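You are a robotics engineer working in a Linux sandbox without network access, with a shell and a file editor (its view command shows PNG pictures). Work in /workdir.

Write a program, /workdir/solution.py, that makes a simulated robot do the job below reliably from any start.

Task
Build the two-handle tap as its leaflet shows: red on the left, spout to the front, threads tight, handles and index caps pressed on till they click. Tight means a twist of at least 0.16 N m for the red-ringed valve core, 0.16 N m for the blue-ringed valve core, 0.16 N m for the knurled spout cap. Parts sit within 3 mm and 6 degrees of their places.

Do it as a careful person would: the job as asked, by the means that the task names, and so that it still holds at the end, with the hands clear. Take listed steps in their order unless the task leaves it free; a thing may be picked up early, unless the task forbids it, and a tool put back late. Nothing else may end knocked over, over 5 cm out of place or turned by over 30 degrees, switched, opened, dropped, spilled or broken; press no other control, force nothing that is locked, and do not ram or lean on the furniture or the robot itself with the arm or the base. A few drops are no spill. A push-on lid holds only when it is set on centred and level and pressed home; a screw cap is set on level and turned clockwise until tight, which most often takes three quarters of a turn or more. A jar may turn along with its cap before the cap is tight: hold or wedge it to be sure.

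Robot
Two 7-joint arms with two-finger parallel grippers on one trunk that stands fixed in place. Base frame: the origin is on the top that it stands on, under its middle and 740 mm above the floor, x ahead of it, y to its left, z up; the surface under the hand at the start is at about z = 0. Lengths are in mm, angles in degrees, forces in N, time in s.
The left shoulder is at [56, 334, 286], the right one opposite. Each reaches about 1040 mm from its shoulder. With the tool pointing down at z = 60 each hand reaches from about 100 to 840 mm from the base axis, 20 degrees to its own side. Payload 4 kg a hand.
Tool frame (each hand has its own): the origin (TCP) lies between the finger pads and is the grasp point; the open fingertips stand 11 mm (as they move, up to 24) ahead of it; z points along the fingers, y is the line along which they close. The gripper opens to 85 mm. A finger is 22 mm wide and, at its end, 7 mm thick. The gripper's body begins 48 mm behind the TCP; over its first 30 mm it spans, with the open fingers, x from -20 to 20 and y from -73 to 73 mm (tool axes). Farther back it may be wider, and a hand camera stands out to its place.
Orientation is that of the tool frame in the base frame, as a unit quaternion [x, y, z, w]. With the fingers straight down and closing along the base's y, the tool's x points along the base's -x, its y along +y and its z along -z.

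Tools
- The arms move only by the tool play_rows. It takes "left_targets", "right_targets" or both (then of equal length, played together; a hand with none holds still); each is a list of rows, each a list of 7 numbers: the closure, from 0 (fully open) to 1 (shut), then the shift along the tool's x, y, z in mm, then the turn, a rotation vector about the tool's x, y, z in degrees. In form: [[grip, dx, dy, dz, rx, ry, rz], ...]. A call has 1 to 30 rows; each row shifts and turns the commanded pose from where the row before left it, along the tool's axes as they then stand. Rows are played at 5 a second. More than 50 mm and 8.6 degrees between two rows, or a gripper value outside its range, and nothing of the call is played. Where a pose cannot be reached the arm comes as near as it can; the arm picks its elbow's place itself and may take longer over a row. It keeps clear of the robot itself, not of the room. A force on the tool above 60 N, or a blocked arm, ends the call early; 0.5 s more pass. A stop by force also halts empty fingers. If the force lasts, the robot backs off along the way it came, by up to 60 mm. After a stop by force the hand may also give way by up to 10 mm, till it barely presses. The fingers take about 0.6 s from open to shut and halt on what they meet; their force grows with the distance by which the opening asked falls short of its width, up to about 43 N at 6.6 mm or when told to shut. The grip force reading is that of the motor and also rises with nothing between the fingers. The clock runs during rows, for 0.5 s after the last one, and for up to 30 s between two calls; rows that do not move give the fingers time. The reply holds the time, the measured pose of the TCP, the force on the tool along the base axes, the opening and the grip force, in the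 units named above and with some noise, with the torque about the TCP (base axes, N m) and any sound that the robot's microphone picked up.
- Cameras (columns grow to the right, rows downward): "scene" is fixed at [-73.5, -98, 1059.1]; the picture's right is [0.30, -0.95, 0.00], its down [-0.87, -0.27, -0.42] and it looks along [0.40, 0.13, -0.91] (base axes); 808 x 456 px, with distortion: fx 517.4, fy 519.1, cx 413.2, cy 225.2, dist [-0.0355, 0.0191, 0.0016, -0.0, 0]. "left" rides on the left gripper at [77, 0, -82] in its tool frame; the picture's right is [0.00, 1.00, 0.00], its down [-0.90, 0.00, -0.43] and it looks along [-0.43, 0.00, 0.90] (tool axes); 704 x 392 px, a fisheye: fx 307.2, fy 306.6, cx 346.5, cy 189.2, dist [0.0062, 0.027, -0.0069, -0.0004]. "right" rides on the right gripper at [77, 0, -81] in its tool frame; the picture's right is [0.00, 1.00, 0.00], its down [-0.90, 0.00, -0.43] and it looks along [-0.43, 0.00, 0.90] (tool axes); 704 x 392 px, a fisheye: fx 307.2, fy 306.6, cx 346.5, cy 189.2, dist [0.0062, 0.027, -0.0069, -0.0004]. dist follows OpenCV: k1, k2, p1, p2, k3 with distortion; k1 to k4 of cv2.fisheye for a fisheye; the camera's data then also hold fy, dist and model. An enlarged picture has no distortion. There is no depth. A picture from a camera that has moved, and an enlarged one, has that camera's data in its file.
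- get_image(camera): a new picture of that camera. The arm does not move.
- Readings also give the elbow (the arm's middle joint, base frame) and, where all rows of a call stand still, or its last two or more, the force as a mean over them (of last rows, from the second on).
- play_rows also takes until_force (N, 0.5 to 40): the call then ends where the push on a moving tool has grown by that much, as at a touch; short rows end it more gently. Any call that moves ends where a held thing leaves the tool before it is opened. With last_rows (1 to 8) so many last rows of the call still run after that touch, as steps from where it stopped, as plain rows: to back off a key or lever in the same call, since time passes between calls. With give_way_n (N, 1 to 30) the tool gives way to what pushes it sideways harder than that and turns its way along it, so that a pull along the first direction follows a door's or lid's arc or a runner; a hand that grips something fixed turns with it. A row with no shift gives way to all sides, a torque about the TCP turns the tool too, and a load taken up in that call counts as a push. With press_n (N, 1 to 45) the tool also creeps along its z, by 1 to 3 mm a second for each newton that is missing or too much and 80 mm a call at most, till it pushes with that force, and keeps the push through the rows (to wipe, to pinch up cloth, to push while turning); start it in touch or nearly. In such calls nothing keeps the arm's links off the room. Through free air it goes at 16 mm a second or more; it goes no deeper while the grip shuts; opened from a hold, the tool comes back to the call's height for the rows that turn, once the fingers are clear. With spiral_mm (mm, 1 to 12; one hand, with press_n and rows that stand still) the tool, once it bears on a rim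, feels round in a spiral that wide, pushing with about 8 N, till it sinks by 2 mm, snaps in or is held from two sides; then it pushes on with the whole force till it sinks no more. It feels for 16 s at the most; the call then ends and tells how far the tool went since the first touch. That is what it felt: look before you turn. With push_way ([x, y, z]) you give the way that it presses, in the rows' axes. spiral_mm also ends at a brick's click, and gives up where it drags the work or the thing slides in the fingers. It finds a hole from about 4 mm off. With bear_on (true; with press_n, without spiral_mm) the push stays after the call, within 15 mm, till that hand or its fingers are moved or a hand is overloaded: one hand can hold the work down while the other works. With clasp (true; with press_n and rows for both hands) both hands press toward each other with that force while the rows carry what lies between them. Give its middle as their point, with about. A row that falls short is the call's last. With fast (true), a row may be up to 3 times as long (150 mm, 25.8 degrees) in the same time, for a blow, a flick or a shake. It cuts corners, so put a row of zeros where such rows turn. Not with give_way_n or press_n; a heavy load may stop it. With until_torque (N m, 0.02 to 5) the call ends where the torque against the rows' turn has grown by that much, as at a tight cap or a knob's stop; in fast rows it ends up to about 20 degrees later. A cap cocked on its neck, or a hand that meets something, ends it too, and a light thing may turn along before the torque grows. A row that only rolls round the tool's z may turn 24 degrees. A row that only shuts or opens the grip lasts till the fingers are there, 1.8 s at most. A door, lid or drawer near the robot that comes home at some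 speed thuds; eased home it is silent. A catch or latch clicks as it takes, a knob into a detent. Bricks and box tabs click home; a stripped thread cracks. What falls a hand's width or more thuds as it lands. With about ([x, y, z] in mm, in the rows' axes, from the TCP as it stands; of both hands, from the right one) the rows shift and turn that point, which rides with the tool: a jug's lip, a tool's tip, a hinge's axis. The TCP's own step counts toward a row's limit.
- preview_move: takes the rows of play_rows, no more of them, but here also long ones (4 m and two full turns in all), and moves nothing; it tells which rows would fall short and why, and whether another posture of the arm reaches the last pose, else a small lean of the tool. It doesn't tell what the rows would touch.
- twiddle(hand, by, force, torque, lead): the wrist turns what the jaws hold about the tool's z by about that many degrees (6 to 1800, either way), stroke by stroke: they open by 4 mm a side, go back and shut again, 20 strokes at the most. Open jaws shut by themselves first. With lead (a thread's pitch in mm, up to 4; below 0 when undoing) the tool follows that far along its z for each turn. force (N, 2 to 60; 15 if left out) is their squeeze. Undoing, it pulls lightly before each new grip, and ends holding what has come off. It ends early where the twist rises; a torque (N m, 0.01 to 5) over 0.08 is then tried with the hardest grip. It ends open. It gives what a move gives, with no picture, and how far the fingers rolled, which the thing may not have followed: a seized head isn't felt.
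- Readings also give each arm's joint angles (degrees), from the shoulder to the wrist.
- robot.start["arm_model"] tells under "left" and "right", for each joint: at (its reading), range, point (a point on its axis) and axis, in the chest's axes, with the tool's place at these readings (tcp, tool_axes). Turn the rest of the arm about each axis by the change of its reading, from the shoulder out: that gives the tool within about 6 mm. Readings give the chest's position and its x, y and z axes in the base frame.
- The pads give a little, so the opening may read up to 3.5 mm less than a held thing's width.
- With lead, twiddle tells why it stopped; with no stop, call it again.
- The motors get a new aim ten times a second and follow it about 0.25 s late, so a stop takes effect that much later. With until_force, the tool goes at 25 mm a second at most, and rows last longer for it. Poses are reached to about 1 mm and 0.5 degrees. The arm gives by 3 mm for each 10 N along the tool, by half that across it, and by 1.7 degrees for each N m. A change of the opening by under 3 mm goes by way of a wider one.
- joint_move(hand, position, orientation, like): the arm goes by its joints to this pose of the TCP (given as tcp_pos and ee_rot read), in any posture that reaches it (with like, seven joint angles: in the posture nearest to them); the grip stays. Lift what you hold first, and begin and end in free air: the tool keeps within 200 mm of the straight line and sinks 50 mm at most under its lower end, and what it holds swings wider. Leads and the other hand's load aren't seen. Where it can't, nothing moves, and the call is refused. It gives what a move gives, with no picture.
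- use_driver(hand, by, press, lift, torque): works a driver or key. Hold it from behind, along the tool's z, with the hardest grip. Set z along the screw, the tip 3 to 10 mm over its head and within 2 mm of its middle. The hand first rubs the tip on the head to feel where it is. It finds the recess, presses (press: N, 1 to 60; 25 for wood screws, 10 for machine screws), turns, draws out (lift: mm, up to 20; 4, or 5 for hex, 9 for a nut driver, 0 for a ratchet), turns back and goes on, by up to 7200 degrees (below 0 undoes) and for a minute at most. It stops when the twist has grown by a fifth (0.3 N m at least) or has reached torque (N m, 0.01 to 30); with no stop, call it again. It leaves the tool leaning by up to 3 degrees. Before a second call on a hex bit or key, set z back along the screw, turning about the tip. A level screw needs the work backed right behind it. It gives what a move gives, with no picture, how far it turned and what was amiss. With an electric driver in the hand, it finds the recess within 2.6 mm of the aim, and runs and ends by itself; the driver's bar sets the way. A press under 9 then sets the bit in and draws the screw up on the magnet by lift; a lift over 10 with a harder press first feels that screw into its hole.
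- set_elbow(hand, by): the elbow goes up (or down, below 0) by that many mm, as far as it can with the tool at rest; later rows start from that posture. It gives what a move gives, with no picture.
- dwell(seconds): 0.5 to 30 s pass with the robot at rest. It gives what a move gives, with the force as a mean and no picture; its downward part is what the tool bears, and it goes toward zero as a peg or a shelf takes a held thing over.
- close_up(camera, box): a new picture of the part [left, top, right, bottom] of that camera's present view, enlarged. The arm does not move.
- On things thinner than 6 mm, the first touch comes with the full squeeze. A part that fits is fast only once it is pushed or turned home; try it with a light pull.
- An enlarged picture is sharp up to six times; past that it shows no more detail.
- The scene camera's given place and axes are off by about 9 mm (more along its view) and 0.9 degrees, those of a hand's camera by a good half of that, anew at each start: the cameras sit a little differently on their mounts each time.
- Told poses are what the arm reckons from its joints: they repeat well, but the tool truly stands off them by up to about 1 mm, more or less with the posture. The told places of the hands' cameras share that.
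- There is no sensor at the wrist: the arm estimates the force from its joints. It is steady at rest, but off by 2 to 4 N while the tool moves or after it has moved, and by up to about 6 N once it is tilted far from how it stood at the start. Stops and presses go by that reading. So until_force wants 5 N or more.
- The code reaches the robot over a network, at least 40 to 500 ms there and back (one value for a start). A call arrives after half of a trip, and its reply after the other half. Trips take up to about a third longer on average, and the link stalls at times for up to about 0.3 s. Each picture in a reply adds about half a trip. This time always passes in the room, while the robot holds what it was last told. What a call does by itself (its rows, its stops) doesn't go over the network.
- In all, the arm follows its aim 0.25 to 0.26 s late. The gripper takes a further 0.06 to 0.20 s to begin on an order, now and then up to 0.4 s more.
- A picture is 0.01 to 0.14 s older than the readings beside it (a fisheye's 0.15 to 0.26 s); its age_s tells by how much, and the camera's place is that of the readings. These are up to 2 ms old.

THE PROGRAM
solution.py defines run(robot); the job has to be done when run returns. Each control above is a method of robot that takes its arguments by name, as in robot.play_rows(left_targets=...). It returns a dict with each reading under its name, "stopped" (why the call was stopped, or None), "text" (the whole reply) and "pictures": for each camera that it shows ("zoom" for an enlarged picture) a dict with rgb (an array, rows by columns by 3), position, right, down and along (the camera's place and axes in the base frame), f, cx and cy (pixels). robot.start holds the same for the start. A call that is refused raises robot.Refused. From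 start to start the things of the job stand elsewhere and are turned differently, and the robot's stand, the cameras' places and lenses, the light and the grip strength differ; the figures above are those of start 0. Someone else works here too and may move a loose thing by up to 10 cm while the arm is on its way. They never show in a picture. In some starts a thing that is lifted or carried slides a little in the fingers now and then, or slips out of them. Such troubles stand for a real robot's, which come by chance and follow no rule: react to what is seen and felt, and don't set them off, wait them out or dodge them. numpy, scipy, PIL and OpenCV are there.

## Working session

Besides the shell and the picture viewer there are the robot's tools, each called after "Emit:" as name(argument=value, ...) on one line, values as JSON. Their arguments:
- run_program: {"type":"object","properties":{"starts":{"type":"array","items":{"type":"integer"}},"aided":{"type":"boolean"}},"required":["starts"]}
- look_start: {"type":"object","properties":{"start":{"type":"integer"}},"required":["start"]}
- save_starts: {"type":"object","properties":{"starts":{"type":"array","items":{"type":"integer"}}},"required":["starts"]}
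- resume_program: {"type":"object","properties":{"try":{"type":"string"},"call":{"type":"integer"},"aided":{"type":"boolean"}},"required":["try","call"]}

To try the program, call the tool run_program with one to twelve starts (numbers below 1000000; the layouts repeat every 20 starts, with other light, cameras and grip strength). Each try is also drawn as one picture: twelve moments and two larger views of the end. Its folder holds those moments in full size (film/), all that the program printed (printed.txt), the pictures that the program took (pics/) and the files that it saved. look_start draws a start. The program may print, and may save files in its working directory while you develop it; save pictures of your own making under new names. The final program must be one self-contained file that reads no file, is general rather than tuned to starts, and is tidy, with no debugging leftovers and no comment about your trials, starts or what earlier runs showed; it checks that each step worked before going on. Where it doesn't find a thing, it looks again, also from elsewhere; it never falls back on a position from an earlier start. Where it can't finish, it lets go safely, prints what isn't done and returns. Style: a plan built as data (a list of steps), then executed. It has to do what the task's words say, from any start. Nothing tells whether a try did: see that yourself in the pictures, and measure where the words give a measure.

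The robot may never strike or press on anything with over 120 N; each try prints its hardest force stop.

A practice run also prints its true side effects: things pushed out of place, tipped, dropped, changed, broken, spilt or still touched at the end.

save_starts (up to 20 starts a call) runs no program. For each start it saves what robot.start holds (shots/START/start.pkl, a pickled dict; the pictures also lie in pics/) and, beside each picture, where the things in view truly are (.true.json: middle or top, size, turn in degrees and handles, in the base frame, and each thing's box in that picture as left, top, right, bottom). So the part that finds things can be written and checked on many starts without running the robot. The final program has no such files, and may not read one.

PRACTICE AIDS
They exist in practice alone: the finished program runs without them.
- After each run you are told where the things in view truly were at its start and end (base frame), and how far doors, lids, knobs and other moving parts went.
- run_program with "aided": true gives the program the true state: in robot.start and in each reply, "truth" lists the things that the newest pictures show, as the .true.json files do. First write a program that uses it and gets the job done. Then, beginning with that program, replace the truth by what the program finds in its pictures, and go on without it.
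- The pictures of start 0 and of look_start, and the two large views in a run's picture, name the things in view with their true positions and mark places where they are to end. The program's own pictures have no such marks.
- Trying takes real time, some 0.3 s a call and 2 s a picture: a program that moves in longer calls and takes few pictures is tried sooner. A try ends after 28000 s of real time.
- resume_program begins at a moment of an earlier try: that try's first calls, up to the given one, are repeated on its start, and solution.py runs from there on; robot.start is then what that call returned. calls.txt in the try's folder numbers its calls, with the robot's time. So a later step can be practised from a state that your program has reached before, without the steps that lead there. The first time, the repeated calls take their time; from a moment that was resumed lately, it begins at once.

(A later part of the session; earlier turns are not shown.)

```bash
cd /workdir && cat src/10_head.py src/20_shapes.py src/30_view.py src/35_edges.py src/36_calib.py
```

```text
"""Builds the two-handle tap of the leaflet with a two-armed robot.

Lengths are in mm, angles in degrees, places in the base frame.
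"""
from dataclasses import dataclass, replace
from itertools import product

import cv2
import numpy as np
from scipy import ndimage
from scipy.optimize import least_squares
from scipy.spatial.transform import Rotation

UP = np.array([0.0, 0.0, 1.0])


class Trouble(Exception):
    """A step did not go as it should."""


# ---------------------------------------------------------------- geometry

def unit(v):
    v = np.asarray(v, float)
    return v / np.maximum(np.linalg.norm(v, axis=-1, keepdims=True), 1e-9)


def turn(axis, angle):
    """Rotation matrices about 'x', 'y' or 'z' for an angle or an array of angles."""
    a = np.radians(np.asarray(angle, float))
    i = "xyz".index(axis)
    j, k = (i + 1) % 3, (i + 2) % 3
    m = np.zeros(a.shape + (3, 3))
    m[..., i, i] = 1
    m[..., j, j] = m[..., k, k] = np.cos(a)
    m[..., k, j], m[..., j, k] = np.sin(a), -np.sin(a)
    return m


def spin(vector):
    """The rotation matrix of a rotation vector."""
    return Rotation.from_rotvec(vector, degrees=True).as_matrix()


def heading(angle):
    return turn("z", angle)[..., 0]


def bearing(v):
    v = np.asarray(v, float)
    return np.degrees(np.arctan2(v[..., 1], v[..., 0]))


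def wrap(angle, period=360.0):
    return (angle + period / 2) % period - period / 2


def angle_between(a, b):
    return float(np.degrees(np.arccos(np.clip(unit(a) @ unit(b), -1, 1))))


def at(xy, z):
    return np.array([xy[0], xy[1], z], float)


def apart(a, b):
    """The distance of two places seen from above."""
    return float(np.hypot(a[0] - b[0], a[1] - b[1]))


def hand_axes(yaw, pitch=0.0, roll=0.0):
    """Tool axes with the fingers down and the camera toward the bearing yaw.

    A pitch above 0 leans the wrist toward the camera's side.
    """
    return turn("z", yaw) @ turn("y", pitch) @ turn("x", np.asarray(roll) + 180.0)


# ---------------------------------------------------------------- the kit

@dataclass(frozen=True)
class Shape:
    """A turned part: its outline and its sharp rims as (radius, height), and its bore."""
    outline: tuple
    rims: tuple
    bore: float = -1.0

    @property
    def height(self):
        return self.outline[-1][1]

    @property
    def radius(self):
        return max(r for r, _ in self.outline)

    def contains(self, radius, height):
        r, z = np.array(self.outline, float).T
        return ((radius < np.interp(height, z, r) - 0.15) & (radius > self.bore + 0.15)
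                & (height > 0.15) & (height < self.height - 0.15))


SEAT = Shape(((9.8, 0), (10.8, 1), (10.8, 13), (9.8, 14)), ((4.6, 14), (10.8, 12.8)), 4.6)
CORE = Shape(((10, 0), (11, 1), (11, 12), (15.4, 12.1), (15.4, 22), (13.8, 24), (8, 24.1),
              (8, 31), (4, 31.1), (4, 44.5), (3, 45.5)), ((13.8, 24), (8, 31), (3, 45.5)))
SHROUD = Shape(((22, 0), (22, 2), (20, 5), (20, 38), (16, 44)),
               ((8.9, 44), (15.8, 44), (20, 37.8)), 8.9)
RING = Shape(((16.2, 0), (17, 0.8), (17, 4.2), (16.2, 5)), ((10.5, 4.2), (17, 4.2)), 10.5)
HUB = Shape(((17, 0), (17, 47.5), (16.5, 48)), ((10.5, 48), (17, 47.5)), 10.5)
CAP = Shape(((16.4, 0), (16.4, 14.5), (11, 20)), ((10.9, 20), (15.6, 15.5)))
HANDLE = Shape(((11.5, 0), (11.5, 22), (10, 24)), ((7.3, 23), (8.5, 24), (10, 24)), 7.3)
INDEX = Shape(((6.2, 0), (7, 0.8), (7, 6), (10, 6.1), (10, 14), (7, 17)),
              ((10, 6.2), (10, 14), (7, 17)))
CUP = Shape(((16, 43), (16, 69), (15, 70)), ((11.5, 68.5), (13, 70), (15, 70), (16, 69)), 11.5)
POST = Shape(((17, 43), (17, 52), (10, 52.1), (10, 103), (8.5, 104.5), (6, 104.6), (6, 113),
              (4.7, 114.5)), ((17, 52), (10, 103), (4.7, 114.5)))

HOT, MIDDLE, COLD = 72.0, 0.0, -72.0     # stations along the tap's body
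LABEL_OUT, BOARD_TOP = 40.0, 25.0
REST_TOP = 7.0
SPOUT_TUBE = ((26, 23), (38, 28), (49, 41), (60, 55), (75, 67), (92, 70), (110, 62), (121, 45),
              (123, 27), (123, 11))      # (distance from the hub, height)


@dataclass(frozen=True)
class Kind:
    """A kind of part: how it is gripped and how it looks from above.

    width is what lies between the pads, tips the height of the fingertips over its foot.
    bands are (tint, height, inner radius, outer radius, the share that is enough).
    grips are the hand's yaws, from the part's own, at which it can be taken, and spares
    how much wider than it the fingers may come down.
    """
    name: str
    shape: Shape
    width: float
    tips: float
    bands: tuple
    tint: str = "pale"
    grips: tuple = tuple(range(0, 360, 15))
    spares: tuple = (18, 9)


def coloured_kinds(tint):
    return (
        Kind(f"{tint}-ringed valve core", CORE, 30.5, 12.0,
             ((tint, 24, 9, 12.5, 0.7), ("brass", 33, 0, 6, 0.7), ("wood", 0, 27, 33, 0.4)), tint),
        Kind(f"{tint}-ringed cross handle", HANDLE, 32.0, 6.0,
             ((tint, 17, 14.5, 18.5, 0.25), ("plain", 24, 0, 10, 0.7),
              ("not " + tint, 24, 0, 8, 0.95), ("wood", 0, 36, 42, 0.4)), tint,
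             (45, 135, 225, 315)),
        Kind(f"{tint} index cap", INDEX, 20.0, 7.5,
             ((tint, 15, 0, 4, 0.9), (tint, 14, 4, 8.5, 0.9), ("not " + tint, 11, 13, 17, 0.9),
              ("wood", 0, 18, 24, 0.4)), tint))


VALVE_SEAT = Kind("valve seat", SEAT, 21.6, 6.0,
                  (("white", 14, 6, 9, 0.9), ("not white", 14, 0, 3, 0.8),
                   ("not pale", 9, 14, 18, 0.75), ("wood", 0, 18, 24, 0.4)))
CHROME_SHROUD = Kind("chrome shroud", SHROUD, 40.0, 16.0,
                     (("pale", 44, 10.5, 15, 0.85), ("plain", 41, 16.5, 19, 0.7),
                      ("dark", 44, 0, 7, 0.8), ("wood", 0, 34, 40, 0.4)))
SLIDE_RING = Kind("slide ring", RING, 34.0, -1.5,
                  (("white", 12, 12, 15.5, 0.9), ("not pale", 12, 0, 8, 0.9),
                   ("not pale", 10, 19.5, 23, 0.9), ("wood", 0, 40, 46, 0.4)),
                  grips=(-36, -18, 0, 18, 36, 144, 162, 180, 198, 216))
SPOUT = Kind("swivel spout", HUB, 34.0, 35.5,
             (("pale", 48, 12, 15.5, 0.85), ("not white", 48, 0, 7, 0.6),
              ("not pale", 48, 20, 24, 0.65), ("wood", 0, 32, 38, 0.3)), grips=(90, 270), spares=(9,))
SPOUT_CAP = Kind("knurled spout cap", CAP, 32.6, 3.0,
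                 (("pale", 20, 0, 4, 0.9), ("pale", 20, 4, 9, 0.9), ("plain", 18, 10.5, 14.5, 0.75),
                  ("not pale", 12, 19, 23, 0.8), ("wood", 0, 25, 31, 0.4)))
RED_CORE, RED_HANDLE, RED_INDEX = coloured_kinds("red")
BLUE_CORE, BLUE_HANDLE, BLUE_INDEX = coloured_kinds("blue")


@dataclass(eq=False)
class Part:
    """A part where it stands; yaw is the bearing of its tube, its arms or its rest."""
    kind: Kind
    foot: np.ndarray
    yaw: float = 0.0
    score: float = 1.0


@dataclass
class Board:
    """The tap's body; yaw is the bearing of its back."""
    middle: np.ndarray
    yaw: float

    def place(self, station, z=0.0):
        return self.middle + station * heading(self.yaw + 90) + z * UP


# ---------------------------------------------------------------- pictures

class View:
    """A picture with its camera.

    mount corrects the camera's told place and axes in its own frame, drift in the base frame.
    """

    def __init__(self, picture, mount=None, drift=0.0):
        self.picture = picture
        self.rgb = np.ascontiguousarray(picture["rgb"])
        self.size = np.array(self.rgb.shape[1::-1])
        self.focal = np.array([picture["f"], picture.get("fy", picture["f"])], float)
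        self.middle = np.array([picture["cx"], picture["cy"]], float)
        self.model = picture.get("model")
        self.dist = np.asarray(picture.get("dist", ()), float)
        told = np.array([picture["right"], picture["down"], picture["along"]], float).T
        told = Rotation.from_matrix(told).as_matrix()
        mount = np.zeros(6) if mount is None else mount
        self.origin = np.asarray(picture["position"], float) + told @ mount[:3] - drift
        self.axes = told @ spin(mount[3:])

    def project(self, points):
        """Pixels of points; those that the lens does not take in lie far outside."""
        v = (np.asarray(points, float) - self.origin) @ self.axes
        across = np.maximum(np.hypot(v[..., 0], v[..., 1]), 1e-9)
        off_axis = np.arctan2(across, v[..., 2])
        if self.model == "fisheye":
            bent = off_axis * np.polyval([*self.dist[::-1], 1], off_axis ** 2)
            xy = v[..., :2] * (bent / across)[..., None]
        else:
            xy = v[..., :2] / np.maximum(v[..., 2:], 1e-3)
            if self.dist.size:
                k1, k2, p1, p2, k3 = self.dist
                x, y = np.clip(xy[..., 0], -2, 2), np.clip(xy[..., 1], -2, 2)
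                rr = x * x + y * y
                grow = 1 + rr * (k1 + rr * (k2 + rr * k3))
                xy = np.stack([x * grow + 2 * p1 * x * y + p2 * (rr + 2 * x * x),
                               y * grow + 2 * p2 * x * y + p1 * (rr + 2 * y * y)], -1)
        return np.where((off_axis < 1.08)[..., None], xy * self.focal + self.middle, -1e4)

    def rays(self, pixels):
        """Unit directions of pixels."""
        xy = (np.asarray(pixels, float) - self.middle) / self.focal
        if self.dist.size:
            undo = cv2.fisheye.undistortPoints if self.model == "fisheye" else cv2.undistortPoints
            xy = undo(xy.reshape(-1, 1, 2), np.eye(3), self.dist).reshape(xy.shape)
        return unit(np.concatenate([xy, np.ones_like(xy[..., :1])], -1) @ self.axes.T)

    def on_level(self, pixels, z):
        """Where the rays of pixels meet the height z."""
        d = self.rays(pixels)
        return self.origin + d * ((z - self.origin[2]) / np.minimum(d[..., 2:], -1e-3))

    def shows(self, points, margin=0):
        uv = self.project(points)
        return np.all((uv >= margin) & (uv <= self.size - 1 - margin), axis=-1)

    def scale(self, point):
        """Pixels for each mm at a point."""
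        side = unit(np.cross(np.asarray(point) - self.origin, self.axes[:, 1]))
        return float(np.linalg.norm(self.project(point + side) - self.project(point)))


def sample(image, pixels):
    """The image at pixels given as an array (rows, columns, 2)."""
    return cv2.remap(image, np.asarray(pixels, np.float32), None, cv2.INTER_LINEAR)


# ---------------------------------------------------------------- fitting round edges

@dataclass
class Edges:
    """Edge points found in a view, with the circle (radius, height) that each belongs to."""
    view: View
    circles: np.ndarray
    spokes: np.ndarray
    pixels: np.ndarray
    normals: np.ndarray
    sought: int

    def misses(self, foot, axis=UP, view=None):
        """How far (pixels) the points lie from the circles of a part at this pose."""
        spokes = unit(self.spokes - np.outer(self.spokes @ axis, axis))
        points = foot + spokes * self.circles[:, :1] + axis * self.circles[:, 1:]
        return (((view or self.view).project(points) - self.pixels) * self.normals).sum(axis=1)


def rim_points(view, shape, foot, axis=UP, hidden=None, count=90):
    """Circles, spokes, pixels and picture normals of the points of a part's rims that show."""
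    first = unit(np.cross(axis, view.axes[:, np.abs(axis @ view.axes).argmin()]))
    ring = heading(np.arange(count) * 360 / count) @ np.array([first, np.cross(axis, first), axis])
    spokes = np.tile(ring, (len(shape.rims), 1))
    circles = np.repeat(np.array(shape.rims, float), count, axis=0)
    local = spokes * circles[:, :1] + axis * circles[:, 1:]
    sight = unit(view.origin - foot - local)
    way = local + sight * np.arange(1.0, 60.0, 1.5)[:, None, None]
    height = way @ axis
    radius = np.linalg.norm(way - height[..., None] * axis, axis=-1)
    keep = ~shape.contains(radius, height).any(axis=0) & view.shows(foot + local, 3)
    if hidden is not None:
        keep &= ~hidden(foot + way).any(axis=0)
    points = foot + local[keep]
    pixels = view.project(points)
    tangents = unit(view.project(points + 0.1 * np.cross(axis, spokes[keep])) - pixels)
    return circles[keep], spokes[keep], pixels, tangents[:, ::-1] * [1, -1]


def match_rims(view, shape, foot, reach, axis=UP, hidden=None):
    """The pixel of the part's top where its rims match best, within reach of a guess."""
    top = foot + axis * shape.height
    shrink = min(1.0, 3.0 / view.scale(top))
    small = cv2.resize(view.rgb, None, fx=shrink, fy=shrink, interpolation=cv2.INTER_AREA)
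    small = cv2.GaussianBlur(small.astype(np.float32), (0, 0), 0.7)
    gx, gy = (cv2.Sobel(small, -1, dx, 1 - dx, scale=0.125) for dx in (1, 0))
    strength = (gx * gx + gy * gy).sum(axis=2) + 100
    fields = [(gx * gx - gy * gy).sum(axis=2) / strength, 2 * (gx * gy).sum(axis=2) / strength]
    _, _, pixels, normals = rim_points(view, shape, foot, axis, hidden)
    centre = view.project(top)
    if len(pixels) < 20:
        return centre
    offsets = np.round((pixels - centre) * shrink).astype(int)
    half = np.abs(offsets).max()
    doubled = heading(2 * bearing(normals))
    score = 0
    for k, values in enumerate(fields):
        kernel = np.zeros((2 * half + 1, 2 * half + 1), np.float32)
        np.add.at(kernel, (offsets[:, 1] + half, offsets[:, 0] + half), doubled[:, k])
        score = score + cv2.filter2D(values, -1, kernel, borderType=cv2.BORDER_CONSTANT)
    places = (np.moveaxis(np.indices(score.shape)[::-1], 0, -1) + 0.5) / shrink - 0.5
    score[np.linalg.norm(places - centre, axis=-1) > reach * view.scale(top)] = -np.inf
    return places.reshape(-1, 2)[score.argmax()]


def trace_rims(view, shape, foot, window, axis=UP, hidden=None):
    """The sharpest edge within window (mm) of each rim point."""
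    circles, spokes, pixels, normals = rim_points(view, shape, foot, axis, hidden)
    if not len(pixels):
        return Edges(view, circles, spokes, pixels, normals, 1)
    half = max(2.0, window * view.scale(foot + axis * shape.height))
    steps = np.arange(-np.ceil(half) - 2, np.ceil(half) + 2.1, 0.5)
    lines = sample(view.rgb, pixels[:, None] + normals[:, None] * steps[:, None]).astype(float)
    slope = np.linalg.norm(ndimage.gaussian_filter1d(lines, 2.0, axis=1, order=1), axis=2) * 2
    peaks = (slope == ndimage.maximum_filter1d(slope, 3, axis=1)) & (np.abs(steps) <= half)
    best = (np.sqrt(slope) * peaks * np.exp(-0.7 * (steps / half) ** 2)).argmax(axis=1)
    rows = np.arange(len(best))
    before, peak, after = (slope[rows, best + k] for k in (-1, 0, 1))
    shift = steps[best] + 0.25 * (after - before) / np.maximum(2 * peak - before - after, 1e-6)
    keep = peaks[rows, best] & (peak > 4)
    found = pixels + normals * shift[:, None]
    return Edges(view, circles[keep], spokes[keep], found[keep], normals[keep], len(pixels))


@dataclass
class Fit:
    """A part's pose, and the share of its rims that was found there."""
    foot: np.ndarray
    axis: np.ndarray
    quality: float
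    edges: Edges


def refine(view, shape, pose, guess, spread, hidden=None):
    """Fits the numbers of pose(numbers) -> (foot, axis), which may stray from guess by spread."""
    numbers = guess = np.asarray(guess, float)
    for window in (1.2, 0.7, 0.4):
        foot, axis = pose(numbers)
        edges = trace_rims(view, shape, foot, window, axis, hidden)
        if len(edges.pixels) < 20:
            return Fit(foot, axis, 0.0, edges)
        numbers = least_squares(
            lambda n: np.append(edges.misses(*pose(n)), (n - guess) / spread),
            numbers, loss="soft_l1", f_scale=0.4, max_nfev=15).x
    foot, axis = pose(numbers)
    near = max(0.8, 0.2 * view.scale(foot))
    return Fit(foot, axis, (np.abs(edges.misses(foot, axis)) < near).sum() / edges.sought, edges)


def fit_upright(view, shape, foot, reach, hidden=None):
    """Finds a part that stands upright at the height of foot, within reach of it."""
    z = foot[2]
    top = view.on_level(match_rims(view, shape, foot, reach, UP, hidden), z + shape.height)
    return refine(view, shape, lambda xy: (at(xy, z), UP), top[:2], 10.0, hidden)


def solve_mount(pictures, mount, board, reach):
    """The camera's mount and the tap's body that together explain pictures of the body.

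    Also gives how far (mm) the cups and the post were seen from their places at the worst.
    """
    sights = []
    for picture, (shape, station) in product(pictures, ((CUP, HOT), (POST, MIDDLE), (CUP, COLD))):
        view = View(picture, mount)
        fit = fit_upright(view, shape, board.place(station), reach)
        if fit.quality > 0.3:
            z = fit.edges.circles[:, 1].mean()
            sights.append((picture, station, z, view.project(fit.foot + z * UP)))
    if len(sights) < 2 * len(pictures):
        raise Trouble("the cups and the post do not show clearly")

    def misses(numbers):
        body = Board(at(numbers[6:8], 0), numbers[8])
        return np.concatenate([
            (View(picture, numbers[:6]).on_level(pixel, z) - body.place(station))[:2]
            for picture, station, z, pixel in sights])

    numbers = least_squares(
        lambda n: np.append(misses(n), n[:6] / [25, 25, 25, 2.5, 2.5, 2.5]),
        [*mount, *board.middle[:2], board.yaw], loss="soft_l1", f_scale=0.3, max_nfev=30).x
    return numbers[:6], Board(at(numbers[6:8], 0), numbers[8]), np.abs(misses(numbers)).max()
```

```bash
cd /workdir && cat src/40_find.py src/50_kin.py src/55_clear.py src/60_hand.py
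```

```text
# ---------------------------------------------------------------- finding things by colour

def ramp(value, zero, one):
    return np.clip((value - zero) / (one - zero), 0, 1)


def tints(view):
    """Soft masks of the colours in a view, judged against the table's wood in it."""
    r, g, b = cv2.split(np.log(cv2.GaussianBlur(view.rgb.astype(np.float32), (0, 0), 0.7) + 8))
    woody = ((r - g > 0.03) & (r - g < 0.3) & (g - b > 0.15) & (g - b < 0.6)
             & (g - b > r - g) & (g > 4.5))
    if woody.sum() < 100:
        raise Trouble("the table does not show in the picture")
    redness = r - g - np.median((r - g)[woody]) + 0.13
    wood_yellow = np.median((g - b)[woody])
    yellowness = g - b - (0.3 * wood_yellow - 0.04)
    light = np.exp(g - np.median(g[woody]))
    warmth = yellowness / (0.7 * wood_yellow + 0.04)
    plain = ramp(warmth, 0.62, 0.42) * ramp(yellowness, -0.3, -0.2) * ramp(redness, 0.25, 0.15)
    masks = {
        "plain": plain,
        "pale": plain * ramp(light, 0.35, 0.55),
        "white": plain * ramp(light, 0.95, 1.1),
        "dark": ramp(light, 0.7, 0.5),
        "wood": (ramp(warmth, 0.42, 0.62) * ramp(yellowness, 0.65, 0.5)
                 * ramp(redness, 0.33, 0.25) * ramp(light, 0.3, 0.45)),
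        "brown": (ramp(redness, 0.2, 0.28) * ramp(redness, 0.75, 0.6)
                  * ramp(yellowness - redness, 0.2, 0.1) * ramp(light, 0.9, 0.75)),
        "brass": ramp(yellowness, 0.42, 0.6) * ramp(redness - yellowness, 0.1, -0.1),
        "red": ramp(redness, 0.45, 0.7) * ramp(redness - yellowness, 0.1, 0.35),
        "blue": ramp(redness + yellowness, -0.25, -0.55),
    }
    masks.update({"not " + name: 1 - mask for name, mask in masks.items()})
    return {name: mask.astype(np.float32) for name, mask in masks.items()}


class TableMap:
    """A grid over the table on which views are laid flat."""

    def __init__(self, low, high, step):
        self.step = step
        self.x, self.y = (np.arange(low[k], high[k], step) for k in (0, 1))
        self.xy = np.stack(np.meshgrid(self.x, self.y, indexing="ij"), -1)

    def flatten(self, view, mask, z):
        """The mask of an enlarged view at the height z."""
        cells = np.float32([(0, 0), (100, 0), (100, 100), (0, 100)])
        places = view.on_level(cells + view.size / 2, z)[:, :2]
        grid = np.float32((places - self.xy[0, 0]) / self.step)[:, ::-1]
        warp = cv2.getPerspectiveTransform(np.float32(cells + view.size / 2), grid.copy())
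        return cv2.warpPerspective(mask, warp, (len(self.y), len(self.x)))

    def band_share(self, flat, inner, outer):
        offsets = np.arange(-np.ceil(outer / self.step), np.ceil(outer / self.step) + 1) * self.step
        radius = np.hypot(*np.meshgrid(offsets, offsets))
        kernel = ((radius >= inner) & (radius <= outer)).astype(np.float32)
        return cv2.filter2D(flat, -1, kernel / kernel.sum(), borderType=cv2.BORDER_CONSTANT)


def around(view, mask, foot, marks):
    """The mask at marks (radius, height) about a foot, for each whole degree of bearing."""
    marks = np.array(marks, float)
    points = foot + heading(np.arange(360))[:, None] * marks[:, :1] + UP * marks[:, 1:]
    return sample(mask, view.project(points))


def folded_bearing(values, fold):
    """The bearing of a pattern that repeats fold times in a turn, and how clear it is."""
    wave = (values.mean(axis=1) * np.exp(1j * fold * np.radians(np.arange(360)))).sum()
    return np.degrees(np.angle(wave)) / fold, abs(wave) / (values.mean(axis=1).sum() + 1e-6)


def tube_bearing(view, masks, foot):
    """The bearing of the spout's tube over the table, and how much of the tube shows."""
    along = around(view, masks["plain"], foot, SPOUT_TUBE[1:7])
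    best = np.zeros(360)
    for k, (radius, _) in enumerate(SPOUT_TUBE[1:7]):
        half = int(np.degrees(7 / radius))
        line = ndimage.uniform_filter1d(along[:, k], 2 * half + 1, mode="wrap")
        best += line - (np.roll(line, 2 * half + 2) + np.roll(line, -2 * half - 2)) / 2
    return float(best.argmax()), best.max() / along.shape[1]


def describe(view, masks, part):
    """Sets a part's yaw from a view; gives how well its tube, arms or rest show (0 to 1)."""
    if part.kind is SPOUT:
        part.yaw, share = tube_bearing(view, masks, part.foot)
        return ramp(share, 0.2, 0.45)
    if part.kind.shape is HANDLE:
        bands = around(view, masks[part.kind.tint], part.foot, ((15.5, 16), (16.5, 16), (17.5, 16)))
        part.yaw, clear = folded_bearing(bands, 4)
        return ramp(clear, 0.15, 0.45)
    if part.kind is SLIDE_RING:
        rest = around(view, masks["brown"], at(part.foot, 0), ((24, 2), (26, 2)))
        part.yaw, _ = folded_bearing(rest, 2)
        on_rest = rest.mean() > 0.25
        part.foot = at(part.foot, REST_TOP if on_rest else 0)
        return 1.0 if on_rest else 0.7
    return 1.0


def spot_parts(view, kinds):
    """Everything in an enlarged view that looks like an upright part of these kinds."""
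    masks = tints(view)
    corners = view.on_level(np.array(list(product((0, 1), (0, 1)))) * view.size, 20)[:, :2]
    table = TableMap(np.maximum(corners.min(0), -800), np.minimum(corners.max(0), 800), 1.25)
    found = []
    for kind in kinds:
        score = 1
        for tint, z, inner, outer, enough in kind.bands:
            share = table.band_share(table.flatten(view, masks[tint], z), inner, outer)
            score = score * (0.95 * ramp(share, 0.35 * enough, enough) + 0.05 * share)
        peaks = (score == ndimage.maximum_filter(score, 21)) & (score > 0.25)
        for i, j in np.argwhere(peaks):
            near = np.s_[max(i - 4, 0):i + 5, max(j - 4, 0):j + 5]
            weight = np.maximum(score[near] - 0.7 * score[i, j], 0)[..., None]
            part = Part(kind, at((table.xy[near] * weight).sum(axis=(0, 1)) / weight.sum(), 0))
            part.score = float(score[i, j] * describe(view, masks, part))
            found.append(part)
    return [part for part in found if part.score > 0.25]


def spot_board(view):
    """The tap's body by its brass, its bright deck and its labels; and how well it matches."""
    masks = {name: cv2.GaussianBlur(mask, (0, 0), 1.0) for name, mask in tints(view).items()}
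    marks = {
        "brass": [(0, 0, 60), (0, 0, 85), (0, 0, 110)]
        + [(x, s + y, 69) for s in (HOT, COLD) for x, y in ((14, 0), (-14, 0), (0, 14), (0, -14))],
        "plain": [(x, y, 43) for x in (-20, 20) for y in (-40, 40)],
        "brown": [(0, 116, BOARD_TOP), (0, -116, BOARD_TOP), (43, 0, BOARD_TOP), (-43, 0, BOARD_TOP)],
        "red": [(-LABEL_OUT - 3, HOT + y, BOARD_TOP) for y in (-21, 21)],
        "blue": [(-LABEL_OUT - 3, COLD + y, BOARD_TOP) for y in (-22, 22)],
    }
    pixels = np.argwhere(masks["brass"] > 0.5)[:, ::-1]
    middles = np.unique(np.round(view.on_level(pixels, 85)[:, :2] / 3), axis=0)[:8000] * 3
    best = (0.0, None)
    for yaw in range(-180, 180, 2) if len(middles) else ():
        score = 1
        for tint, points in marks.items():
            points = np.pad(middles, ((0, 0), (0, 1)))[:, None] + np.array(points) @ turn("z", yaw).T
            share = sample(masks[tint], view.project(points)).mean(axis=1)
            score = score * (share ** 3 if tint == "brass" else 0.2 + 0.8 * share)
        if score.max() > best[0]:
            best = (float(score.max()), Board(at(middles[score.argmax()], 0), float(yaw)))
    return best


@dataclass
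class Room:
    """The table's corners (walls stand at its back and left) and the leaflet's lower edge."""
    low: np.ndarray
    high: np.ndarray
    leaflet: np.ndarray
    leaflet_yaw: float


def spot_room(views):
    """Measures the table and the leaflet in enlarged views that together cover the table."""
    table = TableMap((-250, -800), (950, 800), 2.0)
    wood = paper = seen = 0
    for view in views:
        masks = tints(view)
        wood = np.maximum(wood, table.flatten(view, masks["wood"], 0))
        paper = paper + table.flatten(view, masks["pale"], 2)
        seen = seen + table.flatten(view, np.ones_like(masks["wood"]), 2)
    paper = paper / np.maximum(seen, 1)
    patches, _ = ndimage.label(ndimage.binary_opening(wood > 0.5, np.ones((7, 7))))
    top = patches == 1 + np.bincount(patches.ravel(), minlength=2)[1:].argmax()
    xs, ys = table.x[top.sum(axis=1) > 40], table.y[top.sum(axis=0) > 60]
    if not len(xs) or not len(ys):
        raise Trouble("the table was not found")
    offsets = np.stack(np.meshgrid(np.arange(-100, 101, 2.0), np.arange(-230, 231, 2.0),
                                   indexing="ij"), -1)
    best = (-np.inf, None, 0)
    for yaw in range(-20, 21):
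        depth, side = np.moveaxis(offsets @ turn("z", yaw)[:2, :2], -1, 0)
        sheet = (depth >= 0) & (depth < 8) & (abs(side) < 210)
        border = (depth > -8) & (depth < 8) & (abs(side) < 222) & ~sheet
        score = (cv2.filter2D(paper - wood, -1, np.float32(sheet) - np.float32(border))
                 * (table.x[:, None] > 200) * (table.x[:, None] < xs[-1] - 100))
        if score.max() > best[0]:
            best = (score.max(), table.xy.reshape(-1, 2)[score.argmax()], yaw)
    return Room(np.array([xs[0], ys[0]]), np.array([xs[-1], ys[-1]]), at(best[1], 0), best[2])


# ---------------------------------------------------------------- the arm's joints

class Chain:
    """A 7-joint arm as shoulder, elbow and wrist, taken from the robot's arm model."""

    def __init__(self, model, chest):
        points = np.array([*model["point"], model["tcp"]], float) + chest
        axes = np.array([*model["axis"], *model["tool_axes"]], float)
        for i, reading in enumerate(model["at"]):
            back = spin(-reading * unit(axes[i]))
            points[i + 1:] = (points[i + 1:] - points[i]) @ back.T + points[i]
            axes[i + 1:] = axes[i + 1:] @ back.T
        self.signs = np.sign(axes[:7].sum(axis=1))
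        self.tool = np.round(axes[7:].T)
        self.shoulder = at(points[0], points[1, 2])
        self.upper, self.fore, self.hand = np.diff(points[[1, 3, 5, 7], 2])
        self.limits = np.array(model["range"], float)

    def forward(self, joints):
        """Elbow, wrist, TCP and tool axes for rows of joint angles."""
        q = np.moveaxis(np.asarray(joints) * self.signs, -1, 0)
        axes = turn("z", q[0]) @ turn("y", q[1])
        elbow = self.shoulder + self.upper * axes[..., 2]
        axes = axes @ turn("z", q[2]) @ turn("y", q[3])
        wrist = elbow + self.fore * axes[..., 2]
        axes = axes @ turn("z", q[4]) @ turn("y", q[5]) @ turn("z", q[6]) @ self.tool
        return elbow, wrist, wrist + self.hand * axes[..., 2], axes

    def inverse(self, tcp, axes, swivel=0.0):
        """Joint angles for poses, the elbow swung by swivel from its highest place.

        Also gives how many degrees the joints stay from their ends (below 0: out of reach).
        """
        span = tcp - self.hand * axes[..., 2] - self.shoulder
        length = np.linalg.norm(span, axis=-1)
        along = unit(span)
        side = unit(np.cross(UP, along))
        swing = np.radians(np.asarray(swivel, float))[..., None]
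        out = np.cross(along, side) * np.cos(swing) + side * np.sin(swing)
        foot = (length ** 2 + self.upper ** 2 - self.fore ** 2) / (2 * length)
        rise = np.sqrt(np.maximum(self.upper ** 2 - foot ** 2, 0))
        elbow = along * foot[..., None] + out * rise[..., None]

        def aim(frame, v, near):
            v = np.einsum("...ji,...j->...i", frame, v)
            about = bearing(v)
            bend = np.degrees(np.arctan2(np.hypot(v[..., 0], v[..., 1]), v[..., 2]))
            flip = np.abs(wrap(about - near)) > 120
            about, bend = np.where(flip, wrap(about + 180), about), np.where(flip, -bend, bend)
            return about, bend, frame @ turn("z", about) @ turn("y", bend)

        q1, q2, frame = aim(np.eye(3), elbow, bearing(span))
        q3, q4, frame = aim(frame, span - elbow, 0)
        q5, q6, frame = aim(frame, axes[..., 2], 0)
        q7 = bearing(np.einsum("...ji,...j->...i", frame, (axes @ self.tool.T)[..., 0]))
        joints = np.stack(np.broadcast_arrays(q1, q2, q3, q4, q5, q6, q7), -1) * self.signs
        spare = np.minimum(joints - self.limits[:, 0], self.limits[:, 1] - joints).min(axis=-1)
        return joints, np.minimum(spare, (self.upper + self.fore - length) / 2)


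# ---------------------------------------------------------------- keeping clear

def tip_reach(opening):
    """How far the fingertips stand ahead of the TCP."""
    return float(np.interp(opening, (0, 10, 30, 47, 65, 85), (24, 24.3, 23.6, 21.6, 17.8, 11.1)))


def hand_balls(opening):
    """Balls (x, y, z, radius) that fill the hand, in the tool's frame."""
    y, tip = opening / 2, tip_reach(opening)
    finger = [(x, y + 3.5, tip - 4, 4.2) for x in (-7.5, 0, 7.5)]
    finger += [(x, y + 7, tip - back, 7.5) for x in (-4.5, 4.5) for back in (12, 23, 34)]
    finger += [(0, y + 9, tip - 49, 16)]
    finger += [tuple(b) for b in np.linspace((0, y + 23, tip - 51, 13), (0, 59, -78, 16), 3)]
    body = [(0, side, -68, 23) for side in (-20, 20)] + [(-41, 0, -90, 17), (-41, 0, -110, 17)]
    body += [(0, 0, z, 43) for z in (-120, -155, -190, -225, -260)] + [(0, 0, -310, 66)]
    body += [(80, 0, -96, 24)] + [(52, side, -152, 25) for side in (-27, 0, 27)]
    return np.array(finger + [(x, -y, z, r) for x, y, z, r in finger] + body, float)


def part_balls(kind):
    """Balls that fill a part, about its foot, with its yaw along x."""
    shape = kind.shape
    balls = [(*(shape.radius - 6) * heading(a)[:2], z, 6)
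             for a in range(0, 360, 60) for z in (6, max(6, shape.height - 6))]
    if kind is SPOUT:
        balls += [(x, 0, z, 12) for x, z in SPOUT_TUBE]
    if shape is HANDLE:
        balls += [(*23 * heading(a)[:2], 15, 7) for a in range(0, 360, 90)]
    return np.array(balls, float)


def moved(balls, place, axes):
    """Balls given in a frame, for one or many poses of that frame."""
    centres = np.asarray(place)[..., None, :] + balls[:, :3] @ np.swapaxes(axes, -1, -2)
    return np.concatenate([centres, np.broadcast_to(balls[:, 3:], centres.shape[:-1] + (1,))], -1)


def link_balls(start, end, shares, radius):
    """Balls along a link, for one or many of its poses."""
    shares = np.array(shares)[:, None]
    centres = start[..., None, :] * (1 - shares) + end[..., None, :] * shares
    return np.concatenate([centres, np.full(centres.shape[:-1] + (1,), float(radius))], -1)


def block(xy, bottom, top, rounding, half=(0, 0), yaw=0.0):
    """An upright box with rounded sides; with no half sizes, a cylinder."""
    return (xy[0], xy[1], (bottom + top) / 2, *half, (top - bottom) / 2, rounding, yaw)


def ball_blocks(balls):
    return [block(b, b[2] - b[3], b[2] + b[3], b[3]) for b in balls]


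def part_blocks(part):
    shape, foot = part.kind.shape, part.foot
    blocks = [block(foot, foot[2], foot[2] + shape.height, shape.radius)]
    if shape is CORE:
        blocks = [block(foot, foot[2], foot[2] + z, r) for r, z in ((15.5, 24), (8, 31), (4, 45))]
    return blocks + ball_blocks(moved(part_balls(part.kind)[12:], foot, turn("z", part.yaw)))


def board_blocks(board):
    blocks = [block(board.middle, 0, BOARD_TOP, 1, (50, 125), board.yaw),
              block(board.middle, 0, 7, 1, (13, 145), board.yaw),
              block(board.middle, 0, 43, 20, (11, 85), board.yaw)]
    blocks += [block(board.middle, 0, z, r) for r, z in ((17, 52), (10, 104.5), (6, POST.height))]
    return blocks + [block(board.place(s), 0, CUP.height, CUP.radius) for s in (HOT, COLD)]


TRUNK_BLOCKS = [block((0, 0), 0, 42, 51), block((0, 0), 0, 68, 44), block((0, 0), 0, 100, 32),
                block((-22, 0), 95, 125, 2, (86, 25))]
TRUNK_BLOCKS += [block((24 - 0.21 * z, 0), z - 30, z + 30, 24) for z in range(150, 800, 60)]


def gaps_to_blocks(balls, blocks):
    """The least gap between each set of balls and the blocks."""
    flat = balls.reshape(-1, 4)
    gaps = np.full(len(flat), 100.0)
    for x, y, z, half_x, half_y, half_z, rounding, yaw in blocks:
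        reach = np.hypot(half_x, half_y) + rounding + 30 + flat[:, 3]
        near = np.flatnonzero((abs(flat[:, 0] - x) < reach) & (abs(flat[:, 1] - y) < reach))
        out = np.abs((flat[near, :3] - (x, y, z)) @ turn("z", yaw)) - (half_x, half_y, half_z)
        side = np.linalg.norm(np.maximum(out[:, :2], 0), axis=1) - rounding
        gap = (np.hypot(np.maximum(side, 0), np.maximum(out[:, 2], 0))
               + np.minimum(np.maximum(side, out[:, 2]), 0))
        gaps[near] = np.minimum(gaps[near], gap - flat[near, 3])
    return np.minimum(gaps.reshape(balls.shape[:-1]).min(axis=-1), 30)


def gaps_to_room(balls, room):
    """The least gap between each set of balls and the walls or the leaning leaflet."""
    local = (balls[..., :3] - room.leaflet) @ turn("z", room.leaflet_yaw)
    sheet = np.maximum(0.485 * local[..., 2] - 0.874 * local[..., 0],
                       np.maximum(abs(local[..., 1]) - 211, local[..., 2] - 267))
    walls = (room.high - balls[..., :2]).min(axis=-1)
    return (np.minimum(sheet - 3, walls - 2) - balls[..., 3]).min(axis=-1)


# ---------------------------------------------------------------- one arm with its hand

class Hand:
    """Moves one arm, keeps track of its commanded pose and looks through its camera."""

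    def __init__(self, robot, side):
        start = robot.start
        self.robot, self.side = robot, side
        self.chain = Chain(start["arm_model"][side], start["chest position"])
        self.outward = np.sign(self.chain.shoulder[1])
        self.swivel = 0.0
        self.mount, self.drift = np.zeros(6), np.zeros(3)
        self.board = None
        self.load = None
        self.heard = ""
        self.take(start)
        self.aim_here()
        self.gap = min(self.opening, 85.0)
        self.lens = start["pictures"][side]
        camera = View(self.lens)
        self.camera_place = (camera.origin - self.place) @ self.axes
        self.camera_axes = self.axes.T @ camera.axes

    def take(self, reply):
        self.place = np.array(reply[f"{self.side}_tcp_pos"], float)
        self.axes = Rotation.from_quat(reply[f"{self.side}_ee_rot"]).as_matrix()
        self.joints = np.array(reply[f"{self.side}_joint angles"], float)
        self.force = np.array(reply[f"{self.side}_contact_force"], float)
        self.opening = reply[f"{self.side}_opening"]
        self.heard += reply["text"]
        return reply

    def aim_here(self):
        self.aim, self.aim_axes = self.place.copy(), self.axes.copy()

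    def call(self, control, **arguments):
        try:
            return getattr(self.robot, control)(**arguments)
        except self.robot.Refused as refusal:
            raise Trouble(f"{control} was refused: {refusal}") from None

    def play(self, steps, **options):
        """Plays rows (shift and turn) with the present grip; gives why they stopped, if they did."""
        rows = [[1 - self.gap / 85, *map(float, step)] for step in steps]
        reply = self.take(self.call("play_rows", **{f"{self.side}_targets": rows}, **options))
        for step in np.array(steps, float):
            self.aim = self.aim + self.aim_axes @ step[:3]
            self.aim_axes = self.aim_axes @ spin(step[3:])
        stopped = reply["stopped"]
        if stopped and "row's line" in stopped:
            line = unit(self.aim_axes @ np.array(steps[-1][:3], float))
            self.aim = self.aim + line * ((self.place - self.aim) @ line)
        elif stopped or "press_n" in options:
            self.aim_here()
        return stopped

    def slide(self, place, axes=None, pace=20.0, **options):
        """Goes along a straight line, pace mm a row; gives why it stopped, if it did."""
        axes = self.aim_axes if axes is None else axes
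        way = place - self.aim
        twist = Rotation.from_matrix(self.aim_axes.T @ axes).as_rotvec(degrees=True)
        count = int(np.ceil(max(np.linalg.norm(way) / pace, np.linalg.norm(twist) / 6, 1)))
        steps = [[*(way / count) @ self.aim_axes @ spin(twist * k / count), *twist / count]
                 for k in range(count)]
        for first in range(0, count, 30):
            stopped = self.play(steps[first:first + 30], **options)
            if stopped:
                return stopped
        return None

    def go(self, place, axes=None, pace=20.0, **options):
        """Like slide, but anything short of arriving is a trouble."""
        stopped = self.slide(place, axes, pace, **options)
        if not stopped and np.linalg.norm(self.place - place) > 2.5:
            self.aim = self.place.copy()
            stopped = self.slide(place, axes, pace, **options)
        if stopped or np.linalg.norm(self.place - place) > 4:
            raise Trouble(f"the {self.side} hand did not arrive: {stopped or 'out of reach'}")

    def swing(self, place, axes, joints):
        """Goes by the joints to a pose, in a given posture."""
        reply = self.take(self.call(
            "joint_move", hand=self.side, position=place.tolist(), like=joints.tolist(),
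            orientation=Rotation.from_matrix(axes).as_quat().tolist()))
        self.aim, self.aim_axes = place.copy(), axes.copy()
        if reply["stopped"]:
            self.aim_here()
            raise Trouble(f"the {self.side} hand did not arrive: {reply['stopped']}")

    def set_gap(self, gap):
        self.gap = float(np.clip(gap, 0, 85))
        return self.play([np.zeros(6)])

    def lens_view(self):
        """The camera where it now stands, with no new picture."""
        right, down, along = (self.axes @ self.camera_axes).T
        return View({**self.lens, "position": self.place + self.axes @ self.camera_place,
                     "right": right, "down": down, "along": along}, self.mount)

    def look(self, point, radius):
        """An enlarged view of what lies within radius of a point."""
        box = box_about(self.lens_view(), point, radius)
        picture = self.call("close_up", camera=self.side, box=box)["pictures"]["zoom"]
        told = View(picture, drift=self.drift)
        self.axes = told.axes @ self.camera_axes.T
        self.place = told.origin - self.axes @ self.camera_place
        return View(picture, self.mount, self.drift)


def box_about(view, point, radius):
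    """A square of the view's picture that holds what lies within radius of a point."""
    if not view.shows(point):
        raise Trouble("the camera does not see that place")
    half = np.clip(view.focal[0] * np.arctan(radius / np.linalg.norm(point - view.origin)),
                   40, view.size.min() / 2)
    middle = np.clip(view.project(point), half, view.size - half)
    return [int(v) for v in (*(middle - half), *(middle + half))]


@dataclass
class Stance:
    """A pose of a hand with the swing of its elbow."""
    hand: Hand
    place: np.ndarray
    axes: np.ndarray
    swivel: float = 0.0
    cost: float = 0.0

    def backed_to(self, z):
        """The stance drawn back along the fingers till the TCP is at least this high."""
        way = self.axes[:, 2] / self.axes[2, 2]
        return replace(self, place=self.place + way * max(z - self.place[2], 0))

    def solve(self):
        return self.hand.chain.inverse(self.place, self.axes, self.swivel)


def stance_by_base(hand, reach, inward, z, pitch=0.0):
    """A stance ahead of the hand's own base, turned inward by an angle."""
    yaw = -hand.outward * inward
    return Stance(hand, at(hand.chain.shoulder + reach * heading(yaw), z), hand_axes(yaw, pitch))


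@dataclass
class Load:
    """A held part, with its foot and axes in the tool's frame."""
    part: Part
    foot: np.ndarray
    axes: np.ndarray
```

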